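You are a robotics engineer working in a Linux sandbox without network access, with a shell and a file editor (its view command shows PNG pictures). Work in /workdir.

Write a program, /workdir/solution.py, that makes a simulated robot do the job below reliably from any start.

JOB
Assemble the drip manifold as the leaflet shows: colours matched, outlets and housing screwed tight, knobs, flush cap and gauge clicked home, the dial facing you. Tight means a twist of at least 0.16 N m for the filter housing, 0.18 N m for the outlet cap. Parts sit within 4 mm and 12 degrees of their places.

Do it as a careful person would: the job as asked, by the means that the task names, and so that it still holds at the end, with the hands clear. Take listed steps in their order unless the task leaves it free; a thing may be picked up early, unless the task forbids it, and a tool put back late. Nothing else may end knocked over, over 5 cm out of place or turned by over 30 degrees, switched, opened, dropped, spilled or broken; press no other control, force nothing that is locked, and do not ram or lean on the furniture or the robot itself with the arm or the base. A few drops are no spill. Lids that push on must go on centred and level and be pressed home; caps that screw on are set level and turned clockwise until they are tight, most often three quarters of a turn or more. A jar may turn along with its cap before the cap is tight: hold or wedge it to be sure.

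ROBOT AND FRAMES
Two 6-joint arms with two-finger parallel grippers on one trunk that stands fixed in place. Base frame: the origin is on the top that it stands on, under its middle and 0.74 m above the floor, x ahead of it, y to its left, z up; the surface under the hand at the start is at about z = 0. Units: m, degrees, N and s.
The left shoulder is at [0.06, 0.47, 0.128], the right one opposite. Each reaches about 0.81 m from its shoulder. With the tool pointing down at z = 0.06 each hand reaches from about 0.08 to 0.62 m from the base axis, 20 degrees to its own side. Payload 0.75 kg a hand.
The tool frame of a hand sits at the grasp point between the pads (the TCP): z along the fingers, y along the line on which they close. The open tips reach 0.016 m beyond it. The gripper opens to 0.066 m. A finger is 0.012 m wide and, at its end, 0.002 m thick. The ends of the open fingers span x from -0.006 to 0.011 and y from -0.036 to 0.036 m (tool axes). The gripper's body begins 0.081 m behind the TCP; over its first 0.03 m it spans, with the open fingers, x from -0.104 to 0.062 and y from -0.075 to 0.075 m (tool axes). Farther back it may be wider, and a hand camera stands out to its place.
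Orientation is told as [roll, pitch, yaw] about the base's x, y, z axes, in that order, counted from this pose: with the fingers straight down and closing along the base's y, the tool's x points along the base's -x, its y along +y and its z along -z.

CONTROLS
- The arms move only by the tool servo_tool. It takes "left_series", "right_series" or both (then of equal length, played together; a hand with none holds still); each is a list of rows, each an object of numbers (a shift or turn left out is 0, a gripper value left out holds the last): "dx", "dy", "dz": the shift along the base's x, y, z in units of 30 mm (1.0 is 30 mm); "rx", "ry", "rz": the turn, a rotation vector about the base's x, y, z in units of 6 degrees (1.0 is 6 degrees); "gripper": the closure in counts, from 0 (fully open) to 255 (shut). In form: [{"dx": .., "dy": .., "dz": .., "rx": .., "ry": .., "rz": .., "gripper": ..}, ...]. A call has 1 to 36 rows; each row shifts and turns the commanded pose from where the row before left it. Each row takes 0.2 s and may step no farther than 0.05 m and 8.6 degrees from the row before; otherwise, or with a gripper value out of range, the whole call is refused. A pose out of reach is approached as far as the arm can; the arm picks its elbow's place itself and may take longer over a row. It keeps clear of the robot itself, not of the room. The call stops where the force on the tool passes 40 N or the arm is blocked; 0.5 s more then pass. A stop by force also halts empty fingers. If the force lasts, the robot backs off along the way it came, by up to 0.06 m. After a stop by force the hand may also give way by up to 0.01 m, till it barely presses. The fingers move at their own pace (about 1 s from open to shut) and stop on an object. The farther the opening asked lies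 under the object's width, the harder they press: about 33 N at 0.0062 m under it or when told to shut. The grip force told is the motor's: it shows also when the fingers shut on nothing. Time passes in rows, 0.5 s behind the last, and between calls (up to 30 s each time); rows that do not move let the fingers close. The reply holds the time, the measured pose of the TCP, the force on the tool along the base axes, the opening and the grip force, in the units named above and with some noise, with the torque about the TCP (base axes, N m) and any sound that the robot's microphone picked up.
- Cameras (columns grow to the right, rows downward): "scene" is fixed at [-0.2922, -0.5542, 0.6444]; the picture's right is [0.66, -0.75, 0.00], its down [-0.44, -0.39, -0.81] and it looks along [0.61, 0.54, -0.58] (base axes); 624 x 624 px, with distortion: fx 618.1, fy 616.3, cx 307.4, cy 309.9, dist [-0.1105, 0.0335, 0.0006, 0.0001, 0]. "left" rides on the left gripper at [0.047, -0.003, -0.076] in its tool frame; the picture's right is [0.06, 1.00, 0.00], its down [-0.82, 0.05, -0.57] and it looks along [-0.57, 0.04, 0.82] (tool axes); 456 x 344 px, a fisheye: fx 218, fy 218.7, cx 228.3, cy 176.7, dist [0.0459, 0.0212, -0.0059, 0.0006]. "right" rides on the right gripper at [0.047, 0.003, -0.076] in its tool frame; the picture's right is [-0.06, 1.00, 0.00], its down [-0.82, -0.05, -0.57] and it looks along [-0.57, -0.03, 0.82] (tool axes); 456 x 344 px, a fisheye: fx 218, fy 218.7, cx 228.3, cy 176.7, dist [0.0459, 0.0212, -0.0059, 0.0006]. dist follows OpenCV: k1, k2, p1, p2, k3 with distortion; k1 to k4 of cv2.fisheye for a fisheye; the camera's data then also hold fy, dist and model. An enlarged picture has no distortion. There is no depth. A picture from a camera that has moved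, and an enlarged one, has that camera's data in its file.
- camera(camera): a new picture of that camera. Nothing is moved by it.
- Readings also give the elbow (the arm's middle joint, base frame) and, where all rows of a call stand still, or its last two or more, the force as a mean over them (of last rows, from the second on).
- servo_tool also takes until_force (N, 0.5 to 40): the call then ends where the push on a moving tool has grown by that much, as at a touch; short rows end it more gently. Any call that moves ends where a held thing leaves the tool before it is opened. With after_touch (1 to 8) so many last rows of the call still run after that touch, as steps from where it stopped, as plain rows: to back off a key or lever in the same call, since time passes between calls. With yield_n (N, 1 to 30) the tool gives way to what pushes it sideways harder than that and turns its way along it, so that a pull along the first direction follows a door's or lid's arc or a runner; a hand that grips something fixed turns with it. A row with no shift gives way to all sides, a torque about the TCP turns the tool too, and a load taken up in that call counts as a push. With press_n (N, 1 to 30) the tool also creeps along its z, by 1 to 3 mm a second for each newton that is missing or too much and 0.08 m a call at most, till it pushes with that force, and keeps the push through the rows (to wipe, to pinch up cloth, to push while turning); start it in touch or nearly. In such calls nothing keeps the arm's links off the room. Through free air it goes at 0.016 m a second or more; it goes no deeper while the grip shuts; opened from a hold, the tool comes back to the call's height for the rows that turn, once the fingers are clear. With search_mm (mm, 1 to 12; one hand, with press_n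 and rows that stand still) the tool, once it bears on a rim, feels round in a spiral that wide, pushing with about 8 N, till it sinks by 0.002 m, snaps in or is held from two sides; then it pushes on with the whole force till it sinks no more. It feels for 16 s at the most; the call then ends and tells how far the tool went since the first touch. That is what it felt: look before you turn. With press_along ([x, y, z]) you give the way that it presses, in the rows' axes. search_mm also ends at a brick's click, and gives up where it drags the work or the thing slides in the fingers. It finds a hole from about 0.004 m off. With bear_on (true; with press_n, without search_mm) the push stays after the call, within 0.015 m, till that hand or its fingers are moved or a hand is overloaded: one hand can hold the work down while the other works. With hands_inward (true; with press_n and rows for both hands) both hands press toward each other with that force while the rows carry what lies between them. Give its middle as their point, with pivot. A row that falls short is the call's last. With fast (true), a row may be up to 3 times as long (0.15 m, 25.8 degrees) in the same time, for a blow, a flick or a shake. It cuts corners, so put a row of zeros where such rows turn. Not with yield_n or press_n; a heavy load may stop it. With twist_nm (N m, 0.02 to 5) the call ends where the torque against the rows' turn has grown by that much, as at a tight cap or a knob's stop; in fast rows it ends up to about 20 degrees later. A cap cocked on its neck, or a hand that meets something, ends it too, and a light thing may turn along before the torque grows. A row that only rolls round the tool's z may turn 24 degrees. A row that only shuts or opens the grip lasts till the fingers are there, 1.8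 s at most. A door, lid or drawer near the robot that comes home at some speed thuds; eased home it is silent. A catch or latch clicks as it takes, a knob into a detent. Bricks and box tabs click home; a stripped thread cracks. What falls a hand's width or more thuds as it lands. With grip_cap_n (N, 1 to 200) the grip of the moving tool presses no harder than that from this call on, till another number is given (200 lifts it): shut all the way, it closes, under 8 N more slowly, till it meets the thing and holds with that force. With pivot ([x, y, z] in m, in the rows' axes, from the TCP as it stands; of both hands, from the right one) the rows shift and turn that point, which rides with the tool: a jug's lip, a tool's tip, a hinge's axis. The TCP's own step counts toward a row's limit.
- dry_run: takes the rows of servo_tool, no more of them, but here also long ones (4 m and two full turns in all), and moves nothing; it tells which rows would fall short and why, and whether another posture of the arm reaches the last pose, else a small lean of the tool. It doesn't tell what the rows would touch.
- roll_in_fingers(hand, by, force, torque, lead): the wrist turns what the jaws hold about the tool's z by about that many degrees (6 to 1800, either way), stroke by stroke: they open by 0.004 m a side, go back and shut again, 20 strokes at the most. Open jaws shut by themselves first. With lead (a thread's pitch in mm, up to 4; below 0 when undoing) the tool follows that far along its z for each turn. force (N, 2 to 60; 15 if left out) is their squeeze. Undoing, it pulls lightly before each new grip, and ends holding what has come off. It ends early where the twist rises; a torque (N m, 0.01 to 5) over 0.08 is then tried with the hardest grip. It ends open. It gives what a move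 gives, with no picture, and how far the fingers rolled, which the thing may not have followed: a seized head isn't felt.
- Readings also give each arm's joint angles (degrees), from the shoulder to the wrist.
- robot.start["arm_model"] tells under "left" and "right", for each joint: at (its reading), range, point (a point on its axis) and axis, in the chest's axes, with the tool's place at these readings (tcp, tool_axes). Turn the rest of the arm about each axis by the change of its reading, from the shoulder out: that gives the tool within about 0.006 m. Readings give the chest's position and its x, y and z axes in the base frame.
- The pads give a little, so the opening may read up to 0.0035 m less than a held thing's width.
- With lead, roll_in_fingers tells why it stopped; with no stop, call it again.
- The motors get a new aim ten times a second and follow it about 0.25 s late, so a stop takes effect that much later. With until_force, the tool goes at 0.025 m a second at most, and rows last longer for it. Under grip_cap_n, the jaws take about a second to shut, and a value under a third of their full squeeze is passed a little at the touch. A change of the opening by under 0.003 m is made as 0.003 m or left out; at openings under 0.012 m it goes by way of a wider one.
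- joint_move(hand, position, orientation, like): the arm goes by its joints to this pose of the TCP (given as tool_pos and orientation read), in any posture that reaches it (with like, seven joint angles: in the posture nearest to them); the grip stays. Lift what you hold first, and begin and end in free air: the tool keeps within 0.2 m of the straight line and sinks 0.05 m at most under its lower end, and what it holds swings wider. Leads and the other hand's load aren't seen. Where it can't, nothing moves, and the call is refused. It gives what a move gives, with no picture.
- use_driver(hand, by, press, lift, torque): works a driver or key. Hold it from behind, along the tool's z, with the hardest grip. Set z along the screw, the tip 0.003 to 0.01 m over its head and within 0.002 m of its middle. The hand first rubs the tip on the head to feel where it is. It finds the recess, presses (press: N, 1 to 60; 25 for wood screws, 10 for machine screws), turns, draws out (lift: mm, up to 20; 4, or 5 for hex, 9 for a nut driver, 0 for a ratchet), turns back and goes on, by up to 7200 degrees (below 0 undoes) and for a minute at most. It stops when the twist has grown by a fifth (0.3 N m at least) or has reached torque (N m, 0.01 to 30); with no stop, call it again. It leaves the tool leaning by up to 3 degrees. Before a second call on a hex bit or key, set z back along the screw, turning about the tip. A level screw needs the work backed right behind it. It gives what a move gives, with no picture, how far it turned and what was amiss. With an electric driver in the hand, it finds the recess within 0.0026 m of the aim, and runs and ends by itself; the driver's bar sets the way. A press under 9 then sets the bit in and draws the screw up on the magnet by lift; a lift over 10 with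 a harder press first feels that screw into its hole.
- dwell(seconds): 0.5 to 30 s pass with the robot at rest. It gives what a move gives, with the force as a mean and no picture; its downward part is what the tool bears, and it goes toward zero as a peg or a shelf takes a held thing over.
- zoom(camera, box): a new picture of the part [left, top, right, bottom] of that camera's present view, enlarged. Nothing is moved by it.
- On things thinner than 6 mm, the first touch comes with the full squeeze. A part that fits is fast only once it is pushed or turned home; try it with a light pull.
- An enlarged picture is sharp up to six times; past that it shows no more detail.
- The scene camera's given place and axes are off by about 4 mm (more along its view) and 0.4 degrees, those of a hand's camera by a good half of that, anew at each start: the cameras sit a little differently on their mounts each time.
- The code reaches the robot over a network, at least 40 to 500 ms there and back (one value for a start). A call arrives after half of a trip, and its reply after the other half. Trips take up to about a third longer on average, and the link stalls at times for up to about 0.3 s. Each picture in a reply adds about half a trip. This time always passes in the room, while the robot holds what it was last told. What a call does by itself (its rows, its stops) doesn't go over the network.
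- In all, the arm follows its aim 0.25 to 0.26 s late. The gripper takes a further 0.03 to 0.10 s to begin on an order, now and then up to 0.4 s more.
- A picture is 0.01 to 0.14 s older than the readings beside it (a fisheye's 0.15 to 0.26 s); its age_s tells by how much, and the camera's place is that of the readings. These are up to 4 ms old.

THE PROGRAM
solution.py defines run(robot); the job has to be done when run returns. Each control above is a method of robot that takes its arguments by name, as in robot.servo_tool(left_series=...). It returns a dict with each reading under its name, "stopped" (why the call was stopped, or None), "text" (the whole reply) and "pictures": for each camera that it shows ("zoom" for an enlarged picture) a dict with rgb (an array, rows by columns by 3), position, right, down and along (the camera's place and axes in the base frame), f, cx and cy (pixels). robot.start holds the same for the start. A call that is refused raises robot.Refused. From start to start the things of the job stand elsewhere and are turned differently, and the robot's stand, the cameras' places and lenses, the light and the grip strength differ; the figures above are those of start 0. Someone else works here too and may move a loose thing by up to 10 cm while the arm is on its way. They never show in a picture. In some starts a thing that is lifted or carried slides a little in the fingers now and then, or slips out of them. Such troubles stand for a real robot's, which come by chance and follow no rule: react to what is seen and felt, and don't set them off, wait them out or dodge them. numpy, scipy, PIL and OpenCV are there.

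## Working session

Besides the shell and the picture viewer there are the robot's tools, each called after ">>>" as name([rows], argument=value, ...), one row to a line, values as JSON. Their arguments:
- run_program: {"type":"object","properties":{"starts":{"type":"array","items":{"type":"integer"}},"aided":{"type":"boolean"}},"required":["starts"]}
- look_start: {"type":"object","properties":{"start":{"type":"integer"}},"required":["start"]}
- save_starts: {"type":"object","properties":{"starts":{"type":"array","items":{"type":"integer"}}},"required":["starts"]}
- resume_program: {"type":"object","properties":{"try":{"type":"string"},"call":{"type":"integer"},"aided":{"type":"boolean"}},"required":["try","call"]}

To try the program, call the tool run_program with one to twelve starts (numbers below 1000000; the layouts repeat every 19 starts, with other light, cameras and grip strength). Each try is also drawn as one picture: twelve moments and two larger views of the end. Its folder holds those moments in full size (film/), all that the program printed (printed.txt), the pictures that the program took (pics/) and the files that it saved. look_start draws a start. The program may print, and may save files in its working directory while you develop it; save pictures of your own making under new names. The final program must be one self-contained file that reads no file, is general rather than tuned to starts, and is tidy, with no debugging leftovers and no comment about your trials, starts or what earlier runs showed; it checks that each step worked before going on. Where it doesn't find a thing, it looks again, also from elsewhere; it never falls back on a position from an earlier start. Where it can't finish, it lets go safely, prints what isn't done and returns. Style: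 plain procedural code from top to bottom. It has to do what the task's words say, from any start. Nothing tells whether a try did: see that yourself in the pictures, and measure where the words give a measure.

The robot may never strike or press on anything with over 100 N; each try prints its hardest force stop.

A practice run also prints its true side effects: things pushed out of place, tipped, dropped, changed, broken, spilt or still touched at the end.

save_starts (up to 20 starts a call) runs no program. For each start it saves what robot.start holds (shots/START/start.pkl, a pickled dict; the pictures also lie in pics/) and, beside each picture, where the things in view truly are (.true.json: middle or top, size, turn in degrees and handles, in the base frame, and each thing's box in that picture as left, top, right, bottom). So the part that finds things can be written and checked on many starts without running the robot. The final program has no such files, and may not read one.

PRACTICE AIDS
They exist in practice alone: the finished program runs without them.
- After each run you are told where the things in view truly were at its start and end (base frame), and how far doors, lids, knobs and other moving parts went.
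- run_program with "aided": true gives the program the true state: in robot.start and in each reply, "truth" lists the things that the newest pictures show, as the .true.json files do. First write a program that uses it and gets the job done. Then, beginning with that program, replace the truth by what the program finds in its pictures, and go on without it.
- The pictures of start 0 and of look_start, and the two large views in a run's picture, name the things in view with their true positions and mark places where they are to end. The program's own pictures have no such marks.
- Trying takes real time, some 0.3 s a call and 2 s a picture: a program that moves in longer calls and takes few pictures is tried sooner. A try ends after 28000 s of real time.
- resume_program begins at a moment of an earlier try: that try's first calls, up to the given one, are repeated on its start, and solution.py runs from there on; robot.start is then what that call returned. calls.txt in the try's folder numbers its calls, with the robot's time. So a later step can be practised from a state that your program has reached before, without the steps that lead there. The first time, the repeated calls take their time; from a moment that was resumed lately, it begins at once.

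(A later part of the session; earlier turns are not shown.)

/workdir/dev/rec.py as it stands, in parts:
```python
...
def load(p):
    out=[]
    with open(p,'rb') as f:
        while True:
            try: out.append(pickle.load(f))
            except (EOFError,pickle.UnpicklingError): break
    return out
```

```bash
cd /workdir; ls; ls src dev runs; cat src/s1_math.py; cat src/s2_vision.py; cat dev/hooks.py
```

```text
dev
pics
runs
shots
solution.py
src
start0
tmp
dev:
__pycache__
ba.py
ba1.py
ba2.py
ba3.py
ba4.py
ba5.py
base.py
coarse.py
fric.py
hooks.py
kin.py
mani.py
rec.py
vis.py

runs:
002_start1
003_start8
004_start0
005_start0
006_start8
007_start8
008_start11
008_start15
008_start2
008_start5

src:
s1_math.py
s2_vision.py
"""Assembles the drip manifold as its leaflet shows.

Every thing is described by a few rods and boxes. Their edges are matched with the hand cameras' pictures. That tells
where the parts lie, how they sit in the fingers and, from the manifold, where the hands truly are.
Poses are 4x4 matrices in metres, in the base frame. Shapes are given in millimetres.
"""
from collections import namedtuple
from types import SimpleNamespace

import cv2
import numpy as np
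from numpy.linalg import inv, norm
from scipy.spatial.transform import Rotation

MM = 0.001
DEG = np.pi / 180
HANDS = ('left', 'right')


class Trouble(Exception):
    """A step did not work."""


# ---------------------------------------------------------------- poses

def unit(v):
    v = np.asarray(v, float)
    return v / (norm(v, axis=-1, keepdims=True) + 1e-15)


def shifted(x=0.0, y=0.0, z=0.0):
    pose = np.eye(4)
    pose[:3, 3] = x, y, z
    return pose


def turned(x=0.0, y=0.0, z=0.0):
    """The turn by a rotation vector."""
    pose = np.eye(4)
    pose[:3, :3] = cv2.Rodrigues(np.array([x, y, z], float))[0]
    return pose


def from_twist(twist):
    return shifted(*twist[:3]) @ turned(*twist[3:])


def to_twist(pose):
    return np.r_[pose[:3, 3], Rotation.from_matrix(pose[:3, :3]).as_rotvec()]


def difference(goal, pose):
    """Shift and turn, along the base's axes, that take pose to goal."""
    return np.r_[goal[:3, 3] - pose[:3, 3], Rotation.from_matrix(goal[:3, :3] @ pose[:3, :3].T).as_rotvec()]


def carry(pose, points):
    return np.asarray(points, float) @ pose[:3, :3].T + pose[:3, 3]


def moved_to(pose, point):
    return shifted(*(point - pose[:3, 3])) @ pose


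def wrap(angle):
    return (angle + np.pi) % (2 * np.pi) - np.pi


def heading(vector):
    return np.arctan2(vector[1], vector[0])


def angle_between(a, b):
    return np.arccos(np.clip(unit(a) @ unit(b), -1, 1))


def aligning(a, b):
    """The least turn that lays direction a on direction b."""
    return turned(*unit(np.cross(a, b)) * angle_between(a, b))


def pointing(point, yaw, lean=0.0):
    """A tool pose with the fingers down, then leaned so that they point ahead, along the yaw."""
    return shifted(*point) @ turned(z=yaw) @ turned(y=np.pi - lean)


# ---------------------------------------------------------------- cameras

def project(pic, points):
    """Pixels of points that are given in the camera's frame."""
    points = np.asarray(points, float)
    if pic.get('model') == 'fisheye':
        off_axis = norm(points[..., :2], axis=-1) + 1e-12
        angle = np.arctan2(off_axis, points[..., 2])
        scale = angle * np.polyval([*pic['dist'][::-1], 1], angle ** 2) / off_axis
    else:
        scale = 1 / np.maximum(points[..., 2], 1e-4)
    return points[..., :2] * scale[..., None] * (pic['f'], pic.get('fy', pic['f'])) + (pic['cx'], pic['cy'])


def rays(pic, pixels):
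    """Unit rays through pixels, in the camera's frame."""
    flat = (np.asarray(pixels, float) - (pic['cx'], pic['cy'])) / (pic['f'], pic.get('fy', pic['f']))
    if pic.get('model') != 'fisheye':
        return unit(np.concatenate([flat, np.ones_like(flat[..., :1])], -1))
    angle = bent = norm(flat, axis=-1, keepdims=True) + 1e-12
    for _ in range(8):
        angle = bent / np.polyval([*pic['dist'][::-1], 1], angle ** 2)
    return np.concatenate([flat / bent * np.sin(angle), np.cos(angle)], -1)


def pixels_of(pic, points):
    return project(pic, carry(inv(pic['pose']), points))


def at_height(pic, pixels, z):
    """Where the rays through pixels meet a level plane."""
    eye, along = pic['pose'][:3, 3], rays(pic, pixels) @ pic['pose'][:3, :3].T
    return eye + along * ((z - eye[2]) / np.minimum(along[..., 2:], -1e-3))


def in_view(pic, pixels, margin=4):
    """Which pixels lie in the picture and beside the fingers."""
    height, width = pic['hidden'].shape
    inside = (pixels >= margin).all(-1) & (pixels < (width - margin, height - margin)).all(-1)
    u, v = np.clip(pixels.round().astype(int), 0, (width - 1, height - 1)).T
    return inside & ~pic['hidden'][v, u].T


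def colours_at(pic, pixels):
    pixels = pixels.astype(np.float32)
    return cv2.remap(pic['soft'], pixels[..., 0], pixels[..., 1], cv2.INTER_LINEAR, borderMode=cv2.BORDER_REPLICATE)


# ---------------------------------------------------------------- shapes and their edges

# A solid is the unit cylinder or the unit cube, mapped by its frame. Edges to be matched: t(op), b(ottom), s(ides).
Solid = namedtuple('Solid', 'round frame colour edges')


def rod(colour, radius, z0, z1, edges='', x=0, y=0):
    frame = shifted(x * MM, y * MM, (z0 + z1) / 2 * MM) @ np.diag([radius * MM, radius * MM, (z1 - z0) / 2 * MM, 1])
    return Solid(True, frame, np.array(colour, float), edges)


def box(colour, x0, x1, y0, y1, z0, z1, edges=''):
    low, high = np.array([x0, y0, z0]) * MM, np.array([x1, y1, z1]) * MM
    return Solid(False, shifted(*(low + high) / 2) @ np.diag([*(high - low) / 2, 1]), np.array(colour, float), edges)


def placed(shape, pose):
    return [solid._replace(frame=pose @ solid.frame) for solid in shape]


def cast(solids, along, up):
    """Depth, shaded colour and number of the solid that each ray from the origin meets."""
    depth, colour, which = np.full(len(along), 9.0), np.zeros((len(along), 3)), np.full(len(along), -1)
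    for number, solid in enumerate(solids):
        middle = solid.frame[:3, 3]
        beyond = middle @ middle - (solid.frame[:3, :3] ** 2).sum()
        near = np.flatnonzero(along @ middle > np.sqrt(beyond)) if beyond > 0 else np.arange(len(along))
        if not len(near):
            continue
        back = inv(solid.frame)
        eye, ray = back[:3, 3], along[near] @ back[:3, :3].T + 1e-12
        enter, leave = (-np.sign(ray) - eye) / ray, (np.sign(ray) - eye) / ray
        if solid.round:
            a, b = (ray[:, :2] ** 2).sum(1), ray[:, :2] @ eye[:2]
            square = b * b - a * (eye[:2] @ eye[:2] - 1)
            root = np.sqrt(np.maximum(square, 0))
            enter[:, 0] = enter[:, 1] = np.where(square > 0, (-b - root) / a, 9)
            leave[:, 0] = leave[:, 1] = (root - b) / a
        face, far = enter.argmax(1), enter.max(1)
        hit = (far < leave.min(1)) & (far > 0) & (far < depth[near])
        near, far, ray, face = near[hit], far[hit], ray[hit], face[hit]
        normal = -np.sign(ray) * np.eye(3)[face]
        if solid.round:
            normal[face < 2, :2] = (eye + ray * far[:, None])[face < 2, :2]
        depth[near], which[near] = far, number
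        colour[near] = solid.colour * (0.72 + 0.28 * unit(normal @ back[:3, :3]) @ up)[:, None]
    return depth, colour, which


def outline(solid, per_radian):
    """Points along a solid's edges as seen from the origin, and the edges' directions, on the unit solid."""
    counts = norm(solid.frame[:3, :3], axis=0) * per_radian / max(norm(solid.frame[:3, 3]), 0.05)
    points, tangents, lines = [np.zeros((0, 3))], [np.zeros((0, 3))], []
    for z, name in ((1, 't'), (-1, 'b')):
        if name in solid.edges and solid.round:
            around = np.linspace(0, 2 * np.pi, int(np.clip(6.3 * counts[0], 10, 160)), endpoint=False)
            points.append(np.c_[np.cos(around), np.sin(around), np.full(len(around), z)])
            tangents.append(np.c_[-np.sin(around), np.cos(around), 0 * around])
        elif name in solid.edges:
            lines += [((0, -1, z), 0), ((0, 1, z), 0), ((-1, 0, z), 1), ((1, 0, z), 1)]
    if 's' in solid.edges and solid.round:
        eye = inv(solid.frame)[:2, 3]
        if norm(eye) > 1.2:
            sides = heading(eye) + np.arccos(1 / norm(eye)) * np.array([-1, 1])
            lines += [((np.cos(side), np.sin(side), 0), 2) for side in sides]
    elif 's' in solid.edges:
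        lines += [((x, y, 0), 2) for x in (-1, 1) for y in (-1, 1)]
    for middle, axis in lines:
        count = int(np.clip(2 * counts[axis], 2, 120))
        tangents.append(np.tile(np.eye(3)[axis], (count, 1)))
        points.append(middle + tangents[-1] * ((np.arange(count)[:, None] + 0.5) / count * 2 - 1))
    return np.vstack(points), np.vstack(tangents)


def normals_of(pic, points, tangents):
    along = unit(project(pic, points + 1e-4 * unit(tangents)) - project(pic, points))
    return np.c_[-along[:, 1], along[:, 0]]


def visible_edges(pic, shape, pose, backdrop, spacing=4):
    """The edges that the picture should show: points in the shape's frame, normals in the picture, colour steps."""
    to_camera = inv(pic['pose'])
    solids = placed(shape, to_camera @ pose)
    outlines = [outline(solid, pic['f'] / spacing) for solid in solids]
    owner = np.concatenate([np.full(len(points), number) for number, (points, _) in enumerate(outlines)])
    points = np.vstack([carry(solid.frame, points) for solid, (points, _) in zip(solids, outlines)])
    tangents = np.vstack([tangents @ solid.frame[:3, :3].T for solid, (_, tangents) in zip(solids, outlines)])
    keep = (points[:, 2] > 0.02) & in_view(pic, project(pic, points))
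    points, tangents, owner = points[keep], tangents[keep], owner[keep]
    pixels, normals = project(pic, points), normals_of(pic, points, tangents)
    beside = rays(pic, np.vstack([pixels + normals * off for off in (0.7, -0.7, 2.2, -2.2)]))
    depth, colour, which = cast(solids + placed(backdrop, to_camera), beside, to_camera[:3, 2])
    depth, colour, which = depth.reshape(4, -1), colour.reshape(4, -1, 3), which.reshape(4, -1)
    steps = (colour[0] - colour[1]) / (colour[:2].mean((0, 2))[:, None] + 25)
    keep = (which[:2] == owner).any(0) & (which[:2] == which[2:]).all(0) & (which >= 0).all(0)
    keep &= (depth[:2].min(0) > norm(points, axis=1) * (1 - 14 / pic['f']) - MM) & (norm(steps, axis=1) > 0.12)
    return SimpleNamespace(points=carry(inv(to_camera @ pose), points[keep]), normals=normals[keep], steps=steps[keep],
                           owner=owner[keep])  #D
                           #F)


def seek_edges(pic, pixels, edges, reach):
    """How far along its normal each edge is found, and how clearly."""
    offsets = np.arange(-reach - 2, reach + 3.0)
    grid = pixels[:, None] + edges.normals[:, None] * offsets[:, None]
    sideways = edges.normals[:, None, ::-1] * (1.2, -1.2)
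    profile = (colours_at(pic, grid - sideways) + colours_at(pic, grid) + colours_at(pic, grid + sideways)) / 3
    slope = profile[:, 2:] - profile[:, :-2]
    rise = (slope * unit(edges.steps)[:, None]).sum(2)
    clarity = rise / (profile[:, 1:-1].mean(2) + 25) * np.clip(rise / (norm(slope, axis=2) + 1e-6), 0, 1) ** 2
    peak = (rise[:, 1:-1] >= rise[:, 2:]) & (rise[:, 1:-1] > rise[:, :-2])
    clarity = np.where(peak, np.minimum(clarity[:, 1:-1], 0.6 * norm(edges.steps, axis=1)[:, None]), 0)
    rows, best = np.arange(len(pixels)), (clarity * np.exp(-0.7 * (offsets[2:-2] / reach) ** 2)).argmax(1)
    before, top, after = rise[rows, best], rise[rows, best + 1], rise[rows, best + 2]
    between = np.clip(0.5 * (before - after) / np.minimum(before - 2 * top + after, -1e-6), -0.5, 0.5)
    return offsets[2:-2][best] + between, np.clip((clarity[rows, best] - 0.02) / 0.1, 0, 1)


def fit_edges(pic, edges_at, pose, doubt, reaches):
    """Moves a pose, within its covariance (of a twist in its own frame), until its edges lie on the picture's."""
    twist, prior, to_camera = np.zeros(6), inv(doubt), inv(pic['pose'])
    for turn, reach in enumerate(reaches):
        if turn % 2 == 0:
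            edges = edges_at(pose @ from_twist(twist))
        if len(edges.points) < 10:
            return SimpleNamespace(pose=pose, twist=np.zeros(6), doubt=doubt, match=0.0, count=0)
        pixels = pixels_of(pic, carry(pose @ from_twist(twist), edges.points))
        offsets, clarity = seek_edges(pic, pixels, edges, reach)
        found = pixels + edges.normals * offsets[:, None]
        for width in reach * np.array([1, 0.6, 0.4, 0.3]):
            frame = to_camera @ pose @ from_twist(twist)
            points = carry(frame, edges.points)
            pixels = project(pic, points)
            miss = ((found - pixels) * edges.normals).sum(1)
            slopes = np.stack([((project(pic, points + 1e-5 * axis) - pixels) * edges.normals).sum(1) / 1e-5
                               for axis in frame[:3, :3].T], 1)
            slopes = np.c_[slopes, np.cross(edges.points, slopes)]
            weights = clarity / (1 + (miss / width) ** 2) ** 2 / 4
            knowledge = slopes.T @ (slopes * weights[:, None]) + prior
            step = np.linalg.solve(knowledge, slopes.T @ (weights * miss) - prior @ twist)
            twist = to_twist(from_twist(twist) @ from_twist(step))
    matched = (clarity > 0.05) & (abs(miss) < max(1.5, 0.4 * reach))
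    DEV.overlay(pic, pixels, matched)  #D
    return SimpleNamespace(pose=pose @ from_twist(twist), twist=twist, doubt=inv(knowledge), match=matched.mean(),
                           count=int(matched.sum()))


def fit_shape(pic, shape, pose, backdrop, doubt, reaches=(8, 6, 4, 3)):
    return fit_edges(pic, lambda at: visible_edges(pic, shape, at, backdrop), pose, doubt, reaches)


def best_shift(pic, shape, pose, backdrop, reach, stride=2):
    """The shift in the picture, up to reach pixels, at which a shape's edges match best, and how well they do."""
    edges = visible_edges(pic, shape, pose, backdrop, 2 * stride)
    if len(edges.points) < 10:
        return np.zeros(2), 0.0
    if stride not in pic['slopes']:
        image = cv2.GaussianBlur(pic['soft'], (0, 0), 0.8 * stride)
        slopes = np.dstack([cv2.Sobel(image, -1, 1, 0), cv2.Sobel(image, -1, 0, 1)])
        pic['slopes'][stride] = slopes / (image.mean(2, keepdims=True) + 25) * (stride / 4)
    count = int(reach / stride)
    span = count * stride
    slopes = np.pad(pic['slopes'][stride], ((span, span), (span, span), (0, 0)))
    pixels = pixels_of(pic, carry(pose, edges.points)).round().astype(int)
    some = np.linspace(0, len(pixels) - 1, min(len(pixels), 250)).astype(int)
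    score = 0
    for (u, v), normal, step in zip(pixels[some], edges.normals[some], unit(edges.steps[some])):
        window = slopes[v:v + 2 * span + 1:stride, u:u + 2 * span + 1:stride]
        rise = window @ np.outer(normal, step).ravel().astype(np.float32)
        score = score + np.clip(rise, 0, 0.25) * (rise ** 2 / (np.einsum('ijk,ijk->ij', window, window) + 1e-9)) ** 2
    row, column = np.unravel_index(score.argmax(), score.shape)
    return (np.array([column, row]) - count) * stride, score.max() / len(some)


def spread(shifts, turns):
    """A covariance from standard deviations in millimetres and degrees."""
    return np.diag(np.r_[np.broadcast_to(shifts, 3) * MM, np.broadcast_to(turns, 3) * DEG] ** 2)

import pickle, numpy as np, cv2, time, os
class Dev:
    n=0; on=False; last=None; ims=[]; f=None; rob=None; k=0
    def log(s,*a):
        if not s.on: return
        if s.f is None: s.f=open('dev.txt','w')
        t=[(np.array2string(np.asarray(x,float),precision=2,suppress_small=True,max_line_width=300) if isinstance(x,(np.ndarray,list)) and np.asarray(x).dtype.kind in 'fi' else f'{x:.2f}' if isinstance(x,float) else str(x)) for x in a]
        s.f.write(f'#{s.calls()} '+' '.join(t)+'\n'); s.f.flush()
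    def calls(s): return s.n
    def overlay(s,pic,uv,good): pic['_ov']=(uv,good)
    def keep(s,pic): pic.setdefault('_ovs',[]).append(pic.pop('_ov',(np.zeros((0,2)),np.zeros(0,bool))))
    def draw(s,pic):
        if '_ov' in pic: s.keep(pic)
        im=np.clip(pic['rgb'].astype(np.float32)*1.25,0,255).astype(np.uint8)
        for uv,good in pic.get('_ovs',[]):
            for p,g in zip(uv,good):
                if abs(p).max()<2000: cv2.circle(im,(int(round(p[0])),int(round(p[1]))),0 if g else 1,(0,255,0) if g else (255,0,255),-1)
        return im
    def show(s,pic,tag):
        if not s.on: return
        os.makedirs('ov',exist_ok=True); s.k+=1
        cv2.imwrite(f'ov/{pic.get("_n",0):04d}_{tag.replace(" ","_")}.jpg',s.draw(pic)[...,::-1],[1,88])
    def checkpoint(s,job,tag):
        if not s.on: return
        d={k:v for k,v in vars(job).items() if k!='robot'}
        os.makedirs('cp',exist_ok=True); pickle.dump(d,open(f'cp/{s.n}.pkl','wb')); s.log('CHECKPOINT',tag,'t',round(time.time()-s.t0),'cpu',round(time.process_time()))
DEV=Dev(); DEV.t0=time.time()
class Rec:
    def __init__(s,robot,n=0):
        s.r=robot; s.start=robot.start; s.Refused=robot.Refused; s.f=open('log.pkl','wb'); DEV.n=n; DEV.on=True; s._w('start',{},robot.start)
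    def _w(s,n,kw,r):
        r=dict(r)
        if 'pictures' in r: r['pictures']={c:{k:(v if k!='rgb' else None) for k,v in p.items()} for c,p in r['pictures'].items()}
        r.pop('scene',0); r.pop('left',0); r.pop('right',0); r.pop('zoom',0)
        pickle.dump((n,kw,r),s.f); s.f.flush()
    def __getattr__(s,n):
        fn=getattr(s.r,n)
        def g(**kw):
            try: r=fn(**kw)
            except s.Refused as e:
                DEV.log('REFUSED',n,e); raise
            DEV.n+=1; s._w(n,kw,r)
            for p in r.get('pictures',{}).values(): p['_n']=DEV.n
            return r
        return g
```

View /workdir/start0/pics/000_scene.png

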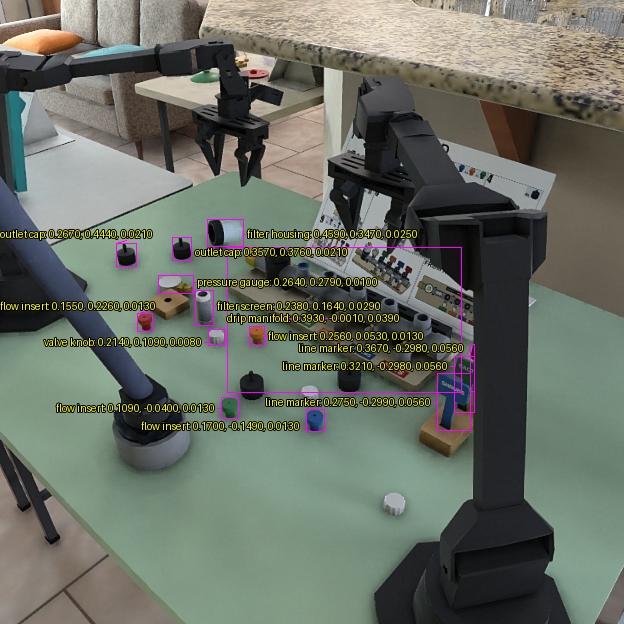

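```bash
cd /workdir; cat dev/base.py dev/mani.py dev/kin.py dev/fric.py dev/ba.py dev/rec.py; cat solution.py
```

```text
import numpy as np, cv2
from scipy.spatial.transform import Rotation as Rot
R0=np.diag([-1.,1.,-1.])
def rotv(v): return Rot.from_rotvec(v).as_matrix()
def logr(R): return Rot.from_matrix(R).as_rotvec()
def rz(d): return rotv([0,0,np.radians(d)])
def ry(d): return rotv([0,np.radians(d),0])
def rx(d): return rotv([np.radians(d),0,0])
def T(R=np.eye(3),p=(0,0,0)):
    M=np.eye(4); M[:3,:3]=R; M[:3,3]=p; return M
inv=np.linalg.inv
def unit(v): v=np.asarray(v,float); return v/np.linalg.norm(v,axis=-1,keepdims=True)
def app(M,P): return np.asarray(P,float)@M[:3,:3].T+M[:3,3]
def tool(r,h): return T(Rot.from_euler('xyz',r[h+'_orientation'],degrees=True).as_matrix()@R0,r[h+'_tool_pos'])
def campose(p):
    R=np.array([p['right'],p['down'],p['along']],float).T
    u,_,v=np.linalg.svd(R); return T(u@v,p['position'])
def proj(p,P):
    P=np.asarray(P,float); z=np.maximum(P[...,2],1e-6); x=P[...,0]/z; y=P[...,1]/z
    m=p.get('model')
    if m=='fisheye':
        r=np.hypot(P[...,0],P[...,1])+1e-12; t=np.arctan2(r,P[...,2]); k=p['dist']
        d=t*(1+k[0]*t**2+k[1]*t**4+k[2]*t**6+k[3]*t**8); x=P[...,0]/r*d; y=P[...,1]/r*d
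    elif m=='radial':
        k=p['dist']; r2=x*x+y*y; g=1+k[0]*r2+k[1]*r2**2+k[4]*r2**3
        x,y=x*g+2*k[2]*x*y+k[3]*(r2+2*x*x), y*g+k[2]*(r2+2*y*y)+2*k[3]*x*y
    return np.stack([p['f']*x+p['cx'],p.get('fy',p['f'])*y+p['cy']],-1)
def rays(p,uv):
    uv=np.asarray(uv,float); x=(uv[...,0]-p['cx'])/p['f']; y=(uv[...,1]-p['cy'])/p.get('fy',p['f'])
    m=p.get('model')
    if m=='fisheye':
        d=np.hypot(x,y)+1e-12; t=d.copy(); k=p['dist']
        for i in range(12): t=d/(1+k[0]*t**2+k[1]*t**4+k[2]*t**6+k[3]*t**8)
        return np.stack([x/d*np.sin(t),y/d*np.sin(t),np.cos(t)],-1)
    if m=='radial':
        k=p['dist']; x0,y0=x,y
        for i in range(10):
            r2=x*x+y*y; g=1+k[0]*r2+k[1]*r2**2+k[4]*r2**3
            x,y=(x0-2*k[2]*x*y-k[3]*(r2+2*x*x))/g,(y0-k[2]*(r2+2*y*y)-2*k[3]*x*y)/g
    return unit(np.stack([x,y,np.ones_like(x)],-1))
def onplane(p,C,uv,z):
    d=rays(p,uv)@C[:3,:3].T
    return C[:3,3]+d*((z-C[2,3])/d[...,2])[...,None]
def down(yaw=0,lean=0): return rz(yaw)@ry(-lean)@R0
def rows(dp,dr,step=.04,turn=8,grip=None):
    n=int(max(1,np.ceil(np.linalg.norm(dp)/step),np.ceil(np.degrees(np.linalg.norm(dr))/turn)))
    a=np.asarray(dp)/n/.03; b=np.degrees(dr)/n/6
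    row=dict(dx=a[0],dy=a[1],dz=a[2],rx=b[0],ry=b[1],rz=b[2])
    if grip is not None: row['gripper']=grip
    return [{k:float(v) for k,v in row.items()} for _ in range(n)]
class Arm:
    def __init__(s,robot,h):
        s.robot=robot; s.h=h; s.r=robot.start; s.fish=robot.start['pictures'][h]
        s.mount=inv(tool(s.r,h))@campose(s.fish)
    def now(s): return tool(s.r,s.h)
    def servo(s,rw,**k):
        while rw:
            s.r=s.robot.servo_tool(**{s.h+'_series':rw[:36]},**k); rw=rw[36:]
            if s.r['stopped']: print('STOP',s.r['stopped']); break
        return s.r
    def go(s,p,R,n=1,**k):
        for i in range(n):
            M=s.now(); s.servo(rows(np.array(p)-M[:3,3],logr(R@M[:3,:3].T),**k)+[{}])
    def cam(s): return s.robot.camera(camera=s.h)['pictures'][s.h]
    def zoom(s,box): return s.robot.zoom(camera=s.h,box=[float(b) for b in box])['pictures']['zoom']
    def zoom_at(s,P,half):
        Pc=app(inv(s.now()@s.mount),P); u,v=proj(s.fish,Pc); w=max(half/np.linalg.norm(Pc)*s.fish['f'],30)
        u=np.clip(u,w,456-w); v=np.clip(v,w,344-w)
        return s.zoom([u-w,v-w,u+w,v+w])
from vis import *
GREY=(115,117,125); BLACK=(34,34,37); HOLE=(12,12,14); BRASS=(175,135,35); BOARD=(140,135,115); TABLE=(115,150,120)
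LAB=[(40,115,70),(200,105,45),(40,80,150),(170,30,45)]
P0=dict(pitch=64,oz=78,oR=13.35,or_=8.4,vx=-45,vR=11,vz=47,sR=3.3,sz=56,lx=-70,lw=8.5,ll=24,bt=18.3,gy=60,gz=72.3,gR=10,gr=6.4,fy=124,fz=74.2,fR=19.1,fr=13.4,fB=24,fb=62.6,
 kx=43,kw=2.6,kl=7.4,rz=42.4,r0=33.3,r1=52.6,ry0=-220,ry1=28,x0=-82,x1=58,y0=-240,y1=184,pz=37.5,nR=18.3,n0=170,n1=196)
def manifold(p):
    g=type('o',(),p); S=[]
    alongy=T(rx(-90),(0,0,g.pz/1e3))
    S+=[box(BOARD,g.x0,g.x1,g.y0,g.y1,0,g.bt),box(BLACK,g.r0,g.r1,g.ry0,g.ry1,g.bt,g.rz,'ts'),rod(GREY,16.5,-215,g.n0,edges='',frame=alongy),rod(BRASS,g.nR,g.n0,g.n1,edges='tbs',frame=alongy),rod(GREY,19,-236,-215,edges='',frame=alongy)]
    for k in range(4):
        y=-k*g.pitch
        S+=[box(LAB[k],g.lx-g.lw,g.lx+g.lw,y-g.ll,y+g.ll,g.bt,g.bt+.05),rod(GREY,16,g.pz,63,0,y,''),rod((135,137,145),g.oR,63,g.oz,0,y,'t'),rod((45,46,50),g.or_,g.oz,g.oz+.05,0,y,'t'),
            rod(GREY,g.vR,g.bt,g.vz,g.vx,y,'t'),rod(BRASS,g.sR,g.vz,g.sz,g.vx,y,'tbs'),box(GREY,g.vx,0,y-7,y+7,24,40,''),box(HOLE,g.kx-g.kw,g.kx+g.kw,y-g.kl,y+g.kl,g.rz,g.rz+.05)]
    S+=[rod(GREY,11.8,g.pz,g.gz-1.5,0,g.gy,''),rod((45,95,170),g.gR,g.gz-1.5,g.gz,0,g.gy,'t'),rod((35,36,40),g.gr,g.gz,g.gz+.05,0,g.gy,'t'),
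        rod(BLACK,g.fB,g.bt,g.fb,0,g.fy,'ts'),rod(BLACK,g.fR,g.fb,g.fz,0,g.fy),rod(HOLE,g.fr,g.fz,g.fz+.05,0,g.fy,'t')]
    S+=[box(BLACK,-24,24,y-5,y+5,g.bt,g.pz+3,'') for y in(88,-32,-160)]
    return S
GROUND=[box(TABLE,-2000,2000,-2000,2000,-10,0,'')]
def finger_mask(pic,mount,opening):
    m=np.zeros(pic['rgb'].shape[:2],np.uint8); w=opening/2
    for g in(-1,1):
        pts=np.array([[x,g*(w+y),z] for x,y,z in[(-.008,-.001,.018),(.008,-.001,.018),(-.008,.005,.018),(.008,.005,.018),(.016,-.001,-.03),(.016,.035,-.03),(-.02,.035,-.03),(-.02,-.001,-.03)]])
        pts2=np.array([[x,g*(w+y),z] for x,y,z in[(.016,-.001,-.025),(.016,.04,-.025),(-.02,.04,-.025),(-.02,-.001,-.025),(.02,-.001,-.075),(.02,.06,-.075),(-.04,.06,-.075),(-.04,-.001,-.075)]])
        for q in(pts,pts2):
            q=np.vstack([q[:,None]*t+q[None]*(1-t) for t in(0,.25,.5)]).reshape(-1,3)
            uv=np.clip(proj(pic,app(inv(mount),q)),-3000,3000); cv2.fillConvexPoly(m,cv2.convexHull(uv.astype(np.int32)),1)
    return m>0
import sys,pickle; sys.path.insert(0,'/workdir/dev')
from base import *
out=pickle.load(open('/workdir/tmp/fix.pkl','rb'))
def axes(am,q):
    M=T(p=(0,0,.128)); A=[]
    for j in(0,1,3,4,5,6):
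        p=app(M,am['point'][j]); a=M[:3,:3]@np.array(am['axis'][j]); A.append((p,a))
        R=rotv(a*np.radians(q[j]-am['at'][j])); M=T(R,p-R@p)@M
    return A
np.set_printoptions(precision=2,suppress=True,linewidth=200)
for s in(2,5,11,15):
  for h in('left','right'):
    V=[v for v in out if v['s']==s and v['h']==h]
    for mode in (0,1):
        Js,rs=[],[]
        for v in V:
            Tt=v['Mw']@inv(v['CM'])@inv(v['mount']); Tr=v['C']@inv(v['mount']); p=Tr[:3,3]
            e=np.r_[Tt[:3,3]-p,logr(Tt[:3,:3]@Tr[:3,:3].T)]
            A=axes(v['am'],v['r'][h+'_joint angles']); cols=[np.r_[np.cross(a,p-o),a] for o,a in A]
            masses=[(A[1][0]*.4+A[2][0]*.6,.8,1),(A[2][0]*.5+A[4][0]*.5,.8,2),(A[4][0]*.5+p*.5,.8,4)]
            tau=[sum(np.cross(c-A[j][0],[0,0,-9.81*m])@A[j][1] for c,m,k in masses if k>=j) for j in range(6)]
            cols+=[cols[j]*tau[j]*mode for j in(1,2,3,4)]
            R=Tr[:3,:3]; cols+=[np.r_[R[:,i],0,0,0] for i in range(3)]+[np.r_[np.cross(R[:,i],p-v['C'][:3,3]),R[:,i]] for i in range(3)]
            cols+=[np.eye(6)[0],np.eye(6)[1],np.r_[np.cross([0,0,1],p-v['Mw'][:3,3]),0,0,1]]
            W=np.array([1/.0004]*3+[1/.002]*3); Js.append(np.array(cols).T*W[:,None]); rs.append(e*W)
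        J=np.vstack(Js); r=np.concatenate(rs); sig=np.r_[[.01,.01,.01,.03,.03,.06],[.002,.005,.02,.02],[.002]*3,[.004]*3,.0005,.0005,.005]
        x=np.linalg.solve(J.T@J+np.diag(1/sig**2),J.T@r); res=(r-J@x).reshape(-1,6)/W
        print(s,h[0],mode,'rms',res[:,:3].std(0)*1e3,np.degrees(res[:,3:].std(0)),'dq',np.degrees(x[:6]),'sag',np.degrees(x[6:10]),'mnt',x[10:13]*1e3,np.degrees(x[13:16]))
import sys,pickle; sys.path.insert(0,'/workdir/dev')
from base import *; from rec import load
np.set_printoptions(precision=2,suppress=True,linewidth=200)
def fk(am,q):
    M=T(p=(0,0,.128)); A=[]
    for k,j in enumerate((0,1,3,4,5,6)):
        p=app(M,am['point'][j]); a=M[:3,:3]@unit(am['axis'][j]); A.append((p,a))
        R=rotv(a*(q[k]-np.radians(am['at'][j]))); M=T(R,p-R@p)@M
    X=M@T(np.array(am['tool_axes']).T,am['tcp'])
    return X,np.array([np.r_[np.cross(a,X[:3,3]-o),a] for o,a in A]).T
def ik(am,X,q):
    for i in range(8):
        Y,J=fk(am,q); q=q+np.linalg.lstsq(J,np.r_[X[:3,3]-Y[:3,3],logr(X[:3,:3]@Y[:3,:3].T)],rcond=None)[0]
    return q
def run(name,h,every=1):
    log=load(f'runs/{name}/log.pkl'); st=log[0][2]; am=st['arm_model'][h]; cmd=tool(st,h); qp=None; n=0
    for nm,kw,r in log[1:]:
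        if nm!='servo_tool' or h+'_series' not in kw: continue
        for w in kw[h+'_series']:
            cmd=T(rotv(np.radians([6*w.get(k,0) for k in('rx','ry','rz')]))@cmd[:3,:3],cmd[:3,3]+[.03*w.get(k,0) for k in('dx','dy','dz')])
        q0=np.radians(r[h+'_joint angles'])[[0,1,3,4,5,6]]; q=ik(am,tool(r,h),q0); qc=ik(am,cmd,q0); n+=1
        if qp is not None and n%every==0: print('q',np.degrees(q).round(),'dq',np.degrees(q-qp),'lag',np.degrees(qc-q))
        qp=q
if __name__=='__main__':
    run('005_start0','left',5); print(); run('008_start5','right',2)
"""parametric bundle adjustment. views: dict(pic,grp,C(reported),mask); model(p)->solids; pose per group: CM = corr[grp] @ inv(C) @ Mw"""
from vis import *
def bundle(views,model,p,corr,others=lambda v,CM:[],fixed=(),reaches=(10,8,6,5,4,3,3,3),prior=None,gsig=(.02,.1),pp=True,psig=3.):
    p=dict(p); p0=dict(p); names=[k for k in p if k not in fixed]; grps=list(corr); n=len(names); NP=n+6*len(grps)+4
    ppo=np.zeros(4)
    for reach in reaches:
        S=model(p); F=np.array([s.frame for s in S]); dF=[]
        for k in names:
            q=dict(p); q[k]+=.01; dF.append((np.array([s.frame for s in model(q)])-F)/.01)
        dF=np.array(dF); Js,rs,ws=[],[],[]
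        for v in views:
            pic=v['pic']; CM=corr[v['grp']]@v['CM0']; v['CM']=CM; o=2*('dist' in pic)
            pic.setdefault('c0',(pic['cx'],pic['cy'])); pic['cx'],pic['cy']=np.array(pic['c0'])+ppo[o:o+2]
            E=edges(pic,placed(S,CM),others(v,CM),v.get('up',CM[:3,2]),4,v.get('mask')); v['E']=E
            if len(E['P'])<5: continue
            uv=proj(pic,E['P']); r,w=search(pic,uv,E['N'],E['step'],reach); E['r']=r; E['w']=w
            Jp=jac(pic,E['P'],E['N'],np.eye(4)); J=np.zeros((len(r),NP)); g=n+6*grps.index(v['grp']); J[:,g:g+6]=Jp
            U=np.c_[E['U'],np.ones(len(r))]; dP=np.einsum('pnij,nj->npi',dF[:,E['K'],:3],U)@CM[:3,:3].T
            J[:,:n]=np.einsum('npi,ni->np',dP,Jp[:,:3])
            if pp: J[:,NP-4+o:NP-2+o]=E['N']
            Js.append(J); rs.append(r); ws.append(w*v.get('w',1))
        J,r,w=np.vstack(Js),np.concatenate(rs),np.concatenate(ws); x=np.zeros(NP)
        W=np.r_[np.full(n,1/psig**2),np.tile([1/gsig[0]**2]*3+[1/gsig[1]**2]*3,len(grps)),np.full(4,1.)]
        for sc in(reach,reach*.6,reach*.4,reach*.3):
            k=w/(1+((r-J@x)/sc)**2)**2; H=J.T@(J*k[:,None])+np.diag(W); x=np.linalg.solve(H,J.T@(k*r))
        for i,kk in enumerate(names): p[kk]+=x[i]
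        for i,g in enumerate(grps): corr[g]=twist(x[n+6*i:n+6*i+6])@corr[g]
        ppo+=x[-4:]
    res=r-J@x; print('inl',np.mean(abs(res)<1.5).round(2),'med',np.median(abs(res[w>.3])).round(2),'pp',ppo.round(2))
    sd=np.sqrt(np.diag(inv(H)))[:n]
    print(' '.join(f'{k}={p[k]:.2f}({s:.2f})' for k,s in zip(names,sd)))
    return p
import pickle, numpy as np, time
class Rec:
    """records every call and reply of the robot"""
    def __init__(s, robot, name='log.pkl'):
        s.r=robot; s.start=robot.start; s.Refused=robot.Refused; s.f=open(name,'wb'); s.n=0
        s._w('start',{},robot.start)
    def _w(s,n,kw,r):
        pickle.dump((n,kw,r),s.f); s.f.flush()
    def __getattr__(s,n):
        fn=getattr(s.r,n)
        def g(**kw):
            r=fn(**kw); s.n+=1; s._w(n,kw,r); return r
        return g
def load(p):
    out=[]
    with open(p,'rb') as f:
        while True:
            try: out.append(pickle.load(f))
            except (EOFError,pickle.UnpicklingError): break
    return out
import numpy as np, sys
sys.path.insert(0,'/workdir/dev')
from rec import Rec
from base import *
def run(robot):
    robot=Rec(robot)
    m=[t for t in robot.start['truth'] if t['name']=='drip manifold'][0]; c=np.array(m['centre'])
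    A={h:Arm(robot,h) for h in('left','right')}
    rng=np.random.default_rng(int(c[0]*1000))
    for h,sg in(('left',1),('right',-1)):
        a=A[h]; o=A['right' if h=='left' else 'left']
        o.go([.25,-sg*.36,.25],down(0))
        a.go([.3,sg*.15,.2],down(0))
        for i in range(14):
            while 1:
                p=np.array([c[0]+rng.uniform(-.14,.02),sg*rng.uniform(-.02,.22),rng.uniform(.13 if sg>0 else .15,.2)]); yaw=-sg*rng.uniform(-25,80); lean=rng.choice([0,0,rng.uniform(-10,30)])
                R=down(yaw,lean); w=p-.2*R[:,2]
                if np.linalg.norm(w-[.06,sg*.47,.128])<.59: break
            a.go(p,R); a.servo([{}]); a.cam()
            if i%3==0: a.zoom([110,0,346,200])
```

```bash
cd /workdir; python -c "
import pickle,numpy as np
s=pickle.load(open('shots/0/start.pkl','rb'))
print(s.keys())
import pprint
pprint.pprint(s['arm_model'],width=200,compact=True)
print(s['text'][:1500] if 'text' in s else '')
"; cat shots/0/pics/000_scene.true.json | head -c 2500
```

```text
dict_keys(['stopped', 'text', 'clock', 'left_tool_pos', 'left_orientation', 'left_ft_force', 'left_wrist_torque', 'left_opening', 'left_grip_force', 'left_joint angles', 'left_elbow', 'right_tool_pos', 'right_orientation', 'right_ft_force', 'right_wrist_torque', 'right_opening', 'right_grip_force', 'right_joint angles', 'right_elbow', 'chest position', 'chest axes', 'pictures', 'arm_model'])
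{'left': {'at': [40.82, 8.56, 0.0, 79.17, -0.04, 92.9, 40.75],
          'axis': [[0.0, 0.0, -1.0], [0.6536, 0.7568, 0.0], [0.0, 0.0, 0.0], [0.6536, 0.7568, 0.0], [-0.7562, 0.6531, -0.0396], [0.6536, 0.7568, 0.0007], [0.0079, -0.0078, 0.9999]],
          'point': [[0.06, 0.47, -0.048], [0.06, 0.47, 0.0], [0.06, 0.47, 0.0], [0.1384, 0.4023, 0.2878], [0.2896, 0.2717, 0.2957], [0.3652, 0.2064, 0.2997], [0.3644, 0.2072, 0.195]],
          'range': [[-175.0, 175.0], [-104.0, 70.0], [0.0, 0.0], [2.0, 178.0], [-175.0, 175.0], [-105.0, 126.0], [-175.0, 175.0]],
          'slides': [False, False, False, False, False, False, False],
          'tcp': [0.3637, 0.2079, 0.1],
          'tool_axes': [[-1.0, 0.0003, 0.0071], [0.0003, 1.0, 0.0078], [-0.0071, 0.0078, -0.9999]]},
 'right': {'at': [52.7, 21.38, 0.0, 60.72, -0.01, 98.52, 52.58],
           'axis': [[0.0, 0.0, 1.0], [-0.7954, 0.6061, 0.0], [0.0, 0.0, 0.0], [-0.7954, 0.6061, 0.0], [0.6003, 0.7879, 0.1374], [-0.7954, 0.6061, -0.0002], [-0.0064, -0.0087, -0.9999]],
           'point': [[0.06, -0.47, -0.048], [0.06, -0.47, 0.0], [0.06, -0.47, 0.0], [0.1599, -0.3389, 0.2577], [0.28, -0.1813, 0.2852], [0.34, -0.1025, 0.2989], [0.3393, -0.1034, 0.1942]],
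           'range': [[-175.0, 175.0], [-104.0, 70.0], [0.0, 0.0], [2.0, 178.0], [-175.0, 175.0], [-105.0, 126.0], [-175.0, 175.0]],
           'slides': [False, False, False, False, False, False, False],
           'tcp': [0.3388, -0.1043, 0.0992],
           'tool_axes': [[-1.0, -0.0012, 0.0056], [-0.0013, 1.0, -0.0087], [-0.0056, -0.0087, -0.9999]]}}
clock: 0.0
left_tool_pos: [0.3635, 0.208, 0.228]
left_orientation: [0.4, 0.4, 0.0]
left_ft_force: [0.3, 0.4, 0.7]
left_wrist_torque: [0.04, 0.02, 0.03]
left_opening: 0.066
left_grip_force: 0.0
left_joint angles: [40.8, 8.6, 0.0, 79.2, 0.0, 92.9, 40.8]
left_elbow: [0.1379, 0.4021, 0.4161]
right_tool_pos: [0.3388, -0.1041, 0.2271]
right_orientation: [-0.5, 0.3, 0.1]
right_ft_force: [-1.3, -0.1, 0.0]
right_wrist_torque: [-0.05, -0.01, 0.01]
right_opening: 0.066
right_grip_force: 0.1
right_joint angles: [52.7, 21.4, 0.0, 60.7, 0.0, 98.5, 52.6]
right_elbow: [0.1601, -0.3391, 0.3858]
chest position: [-0.0002, 0.0, 0.128]
chest axes: [[1.0, 0.0004, 0.0], [-0.0004, 1.0, 0.0], [0.0, 0.0, 1.0]]
{"time_s": 0.0, "things": [{"name": "drip manifold", "centre": [0.393, -0.001, 0.039], "size": [0.436, 0.14, 0.078], "yaw": -90.0, "tilt": 0, "foot_top_z": [0.0, 0.078], "box": [227, 247, 461, 392]}, {"name": "filter screen", "centre": [0.238, 0.164, 0.029], "size": [0.026, 0.026, 0.058], "yaw": 63.0, "tilt": 0, "foot_top_z": [0.0, 0.058], "box": [195, 290, 213, 325]}, {"name": "flow insert", "centre": [0.109, -0.04, 0.013], "size": [0.025, 0.025, 0.025], "yaw": -79.0, "tilt": 0, "foot_top_z": [0.0, 0.025], "box": [221, 397, 238, 418]}, {"name": "line marker", "centre": [0.321, -0.298, 0.056], "size": [0.044, 0.004, 0.102], "yaw": -89.0, "tilt": 3, "foot_top_z": [0.005, 0.107], "box": [454, 356, 474, 412]}, {"name": "flow insert", "centre": [0.256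, 0.053, 0.013], "size": [0.025, 0.025, 0.025], "yaw": 61.0, "tilt": 0, "foot_top_z": [0.0, 0.025], "box": [249, 326, 264, 345]}, {"name": "line marker", "centre": [0.413, -0.297, 0.056], "size": [0.044, 0.004, 0.102], "yaw": -89.0, "tilt": 3, "foot_top_z": [0.005, 0.107]}, {"name": "flow insert", "centre": [0.17, -0.149, 0.013], "size": [0.025, 0.025, 0.025], "yaw": 24.0, "tilt": 0, "foot_top_z": [0.0, 0.025], "box": [306, 409, 324, 431]}, {"name": "line marker", "centre": [0.275, -0.299, 0.056], "size": [0.044, 0.004, 0.102], "yaw": -89.0, "tilt": 3, "foot_top_z": [0.005, 0.107], "box": [437, 373, 470, 430]}, {"name": "flow insert", "centre": [0.155, 0.226, 0.013], "size": [0.025, 0.025, 0.025], "yaw": -161.0, "tilt": 0, "foot_top_z": [0.0, 0.025], "box": [137, 313, 152, 331]}, {"name": "line marker", "centre": [0.367, -0.298, 0.056], "size": [0.044, 0.004, 0.102], "yaw": -89.0, "tilt": 3, "foot_top_z": [0.005, 0.107], "box": [470, 344, 474, 391]}, {"name": "filter housing", "centre": [0.459, 0.347, 0.025], "size": [0.054, 0.054, 0.069], "yaw": -21.0, "tilt": 96, "foot_top_z": [-0.005, 0.056], "box": [207, 219, 243, 246]}, {"name": "pressure gauge", "centre": [0.264, 0.279, 0.01], "size": [0.044, 0.021, 0.067], "yaw": -160.0, "tilt": 91, "foot_top_z": [0.0, 0.021], "box": [158, 275, 193, 293]}, {"name": "outlet cap", "centre": [0.267, 0.444, 0.021], "size": [0.036, 0.036, 0.042], "yaw": -105.0, "tilt": 0, "foot_top_z": [0.0, 0.042], "box": [116, 243, 136, 266]}, {"name": "valve knob", "centre": [0.214, 0.109, 0.008], "size": [0.026, 0.026, 0.015], "yaw": -3.0, "tilt": 0, "foot_top_z": [0.0, 0.015], "box": [208, 329, 224, 345]}, {"name": "outlet cap", "centre": [0.357, 0.376, 0.021], "size": [0.036, 0.036, 0.042]
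```

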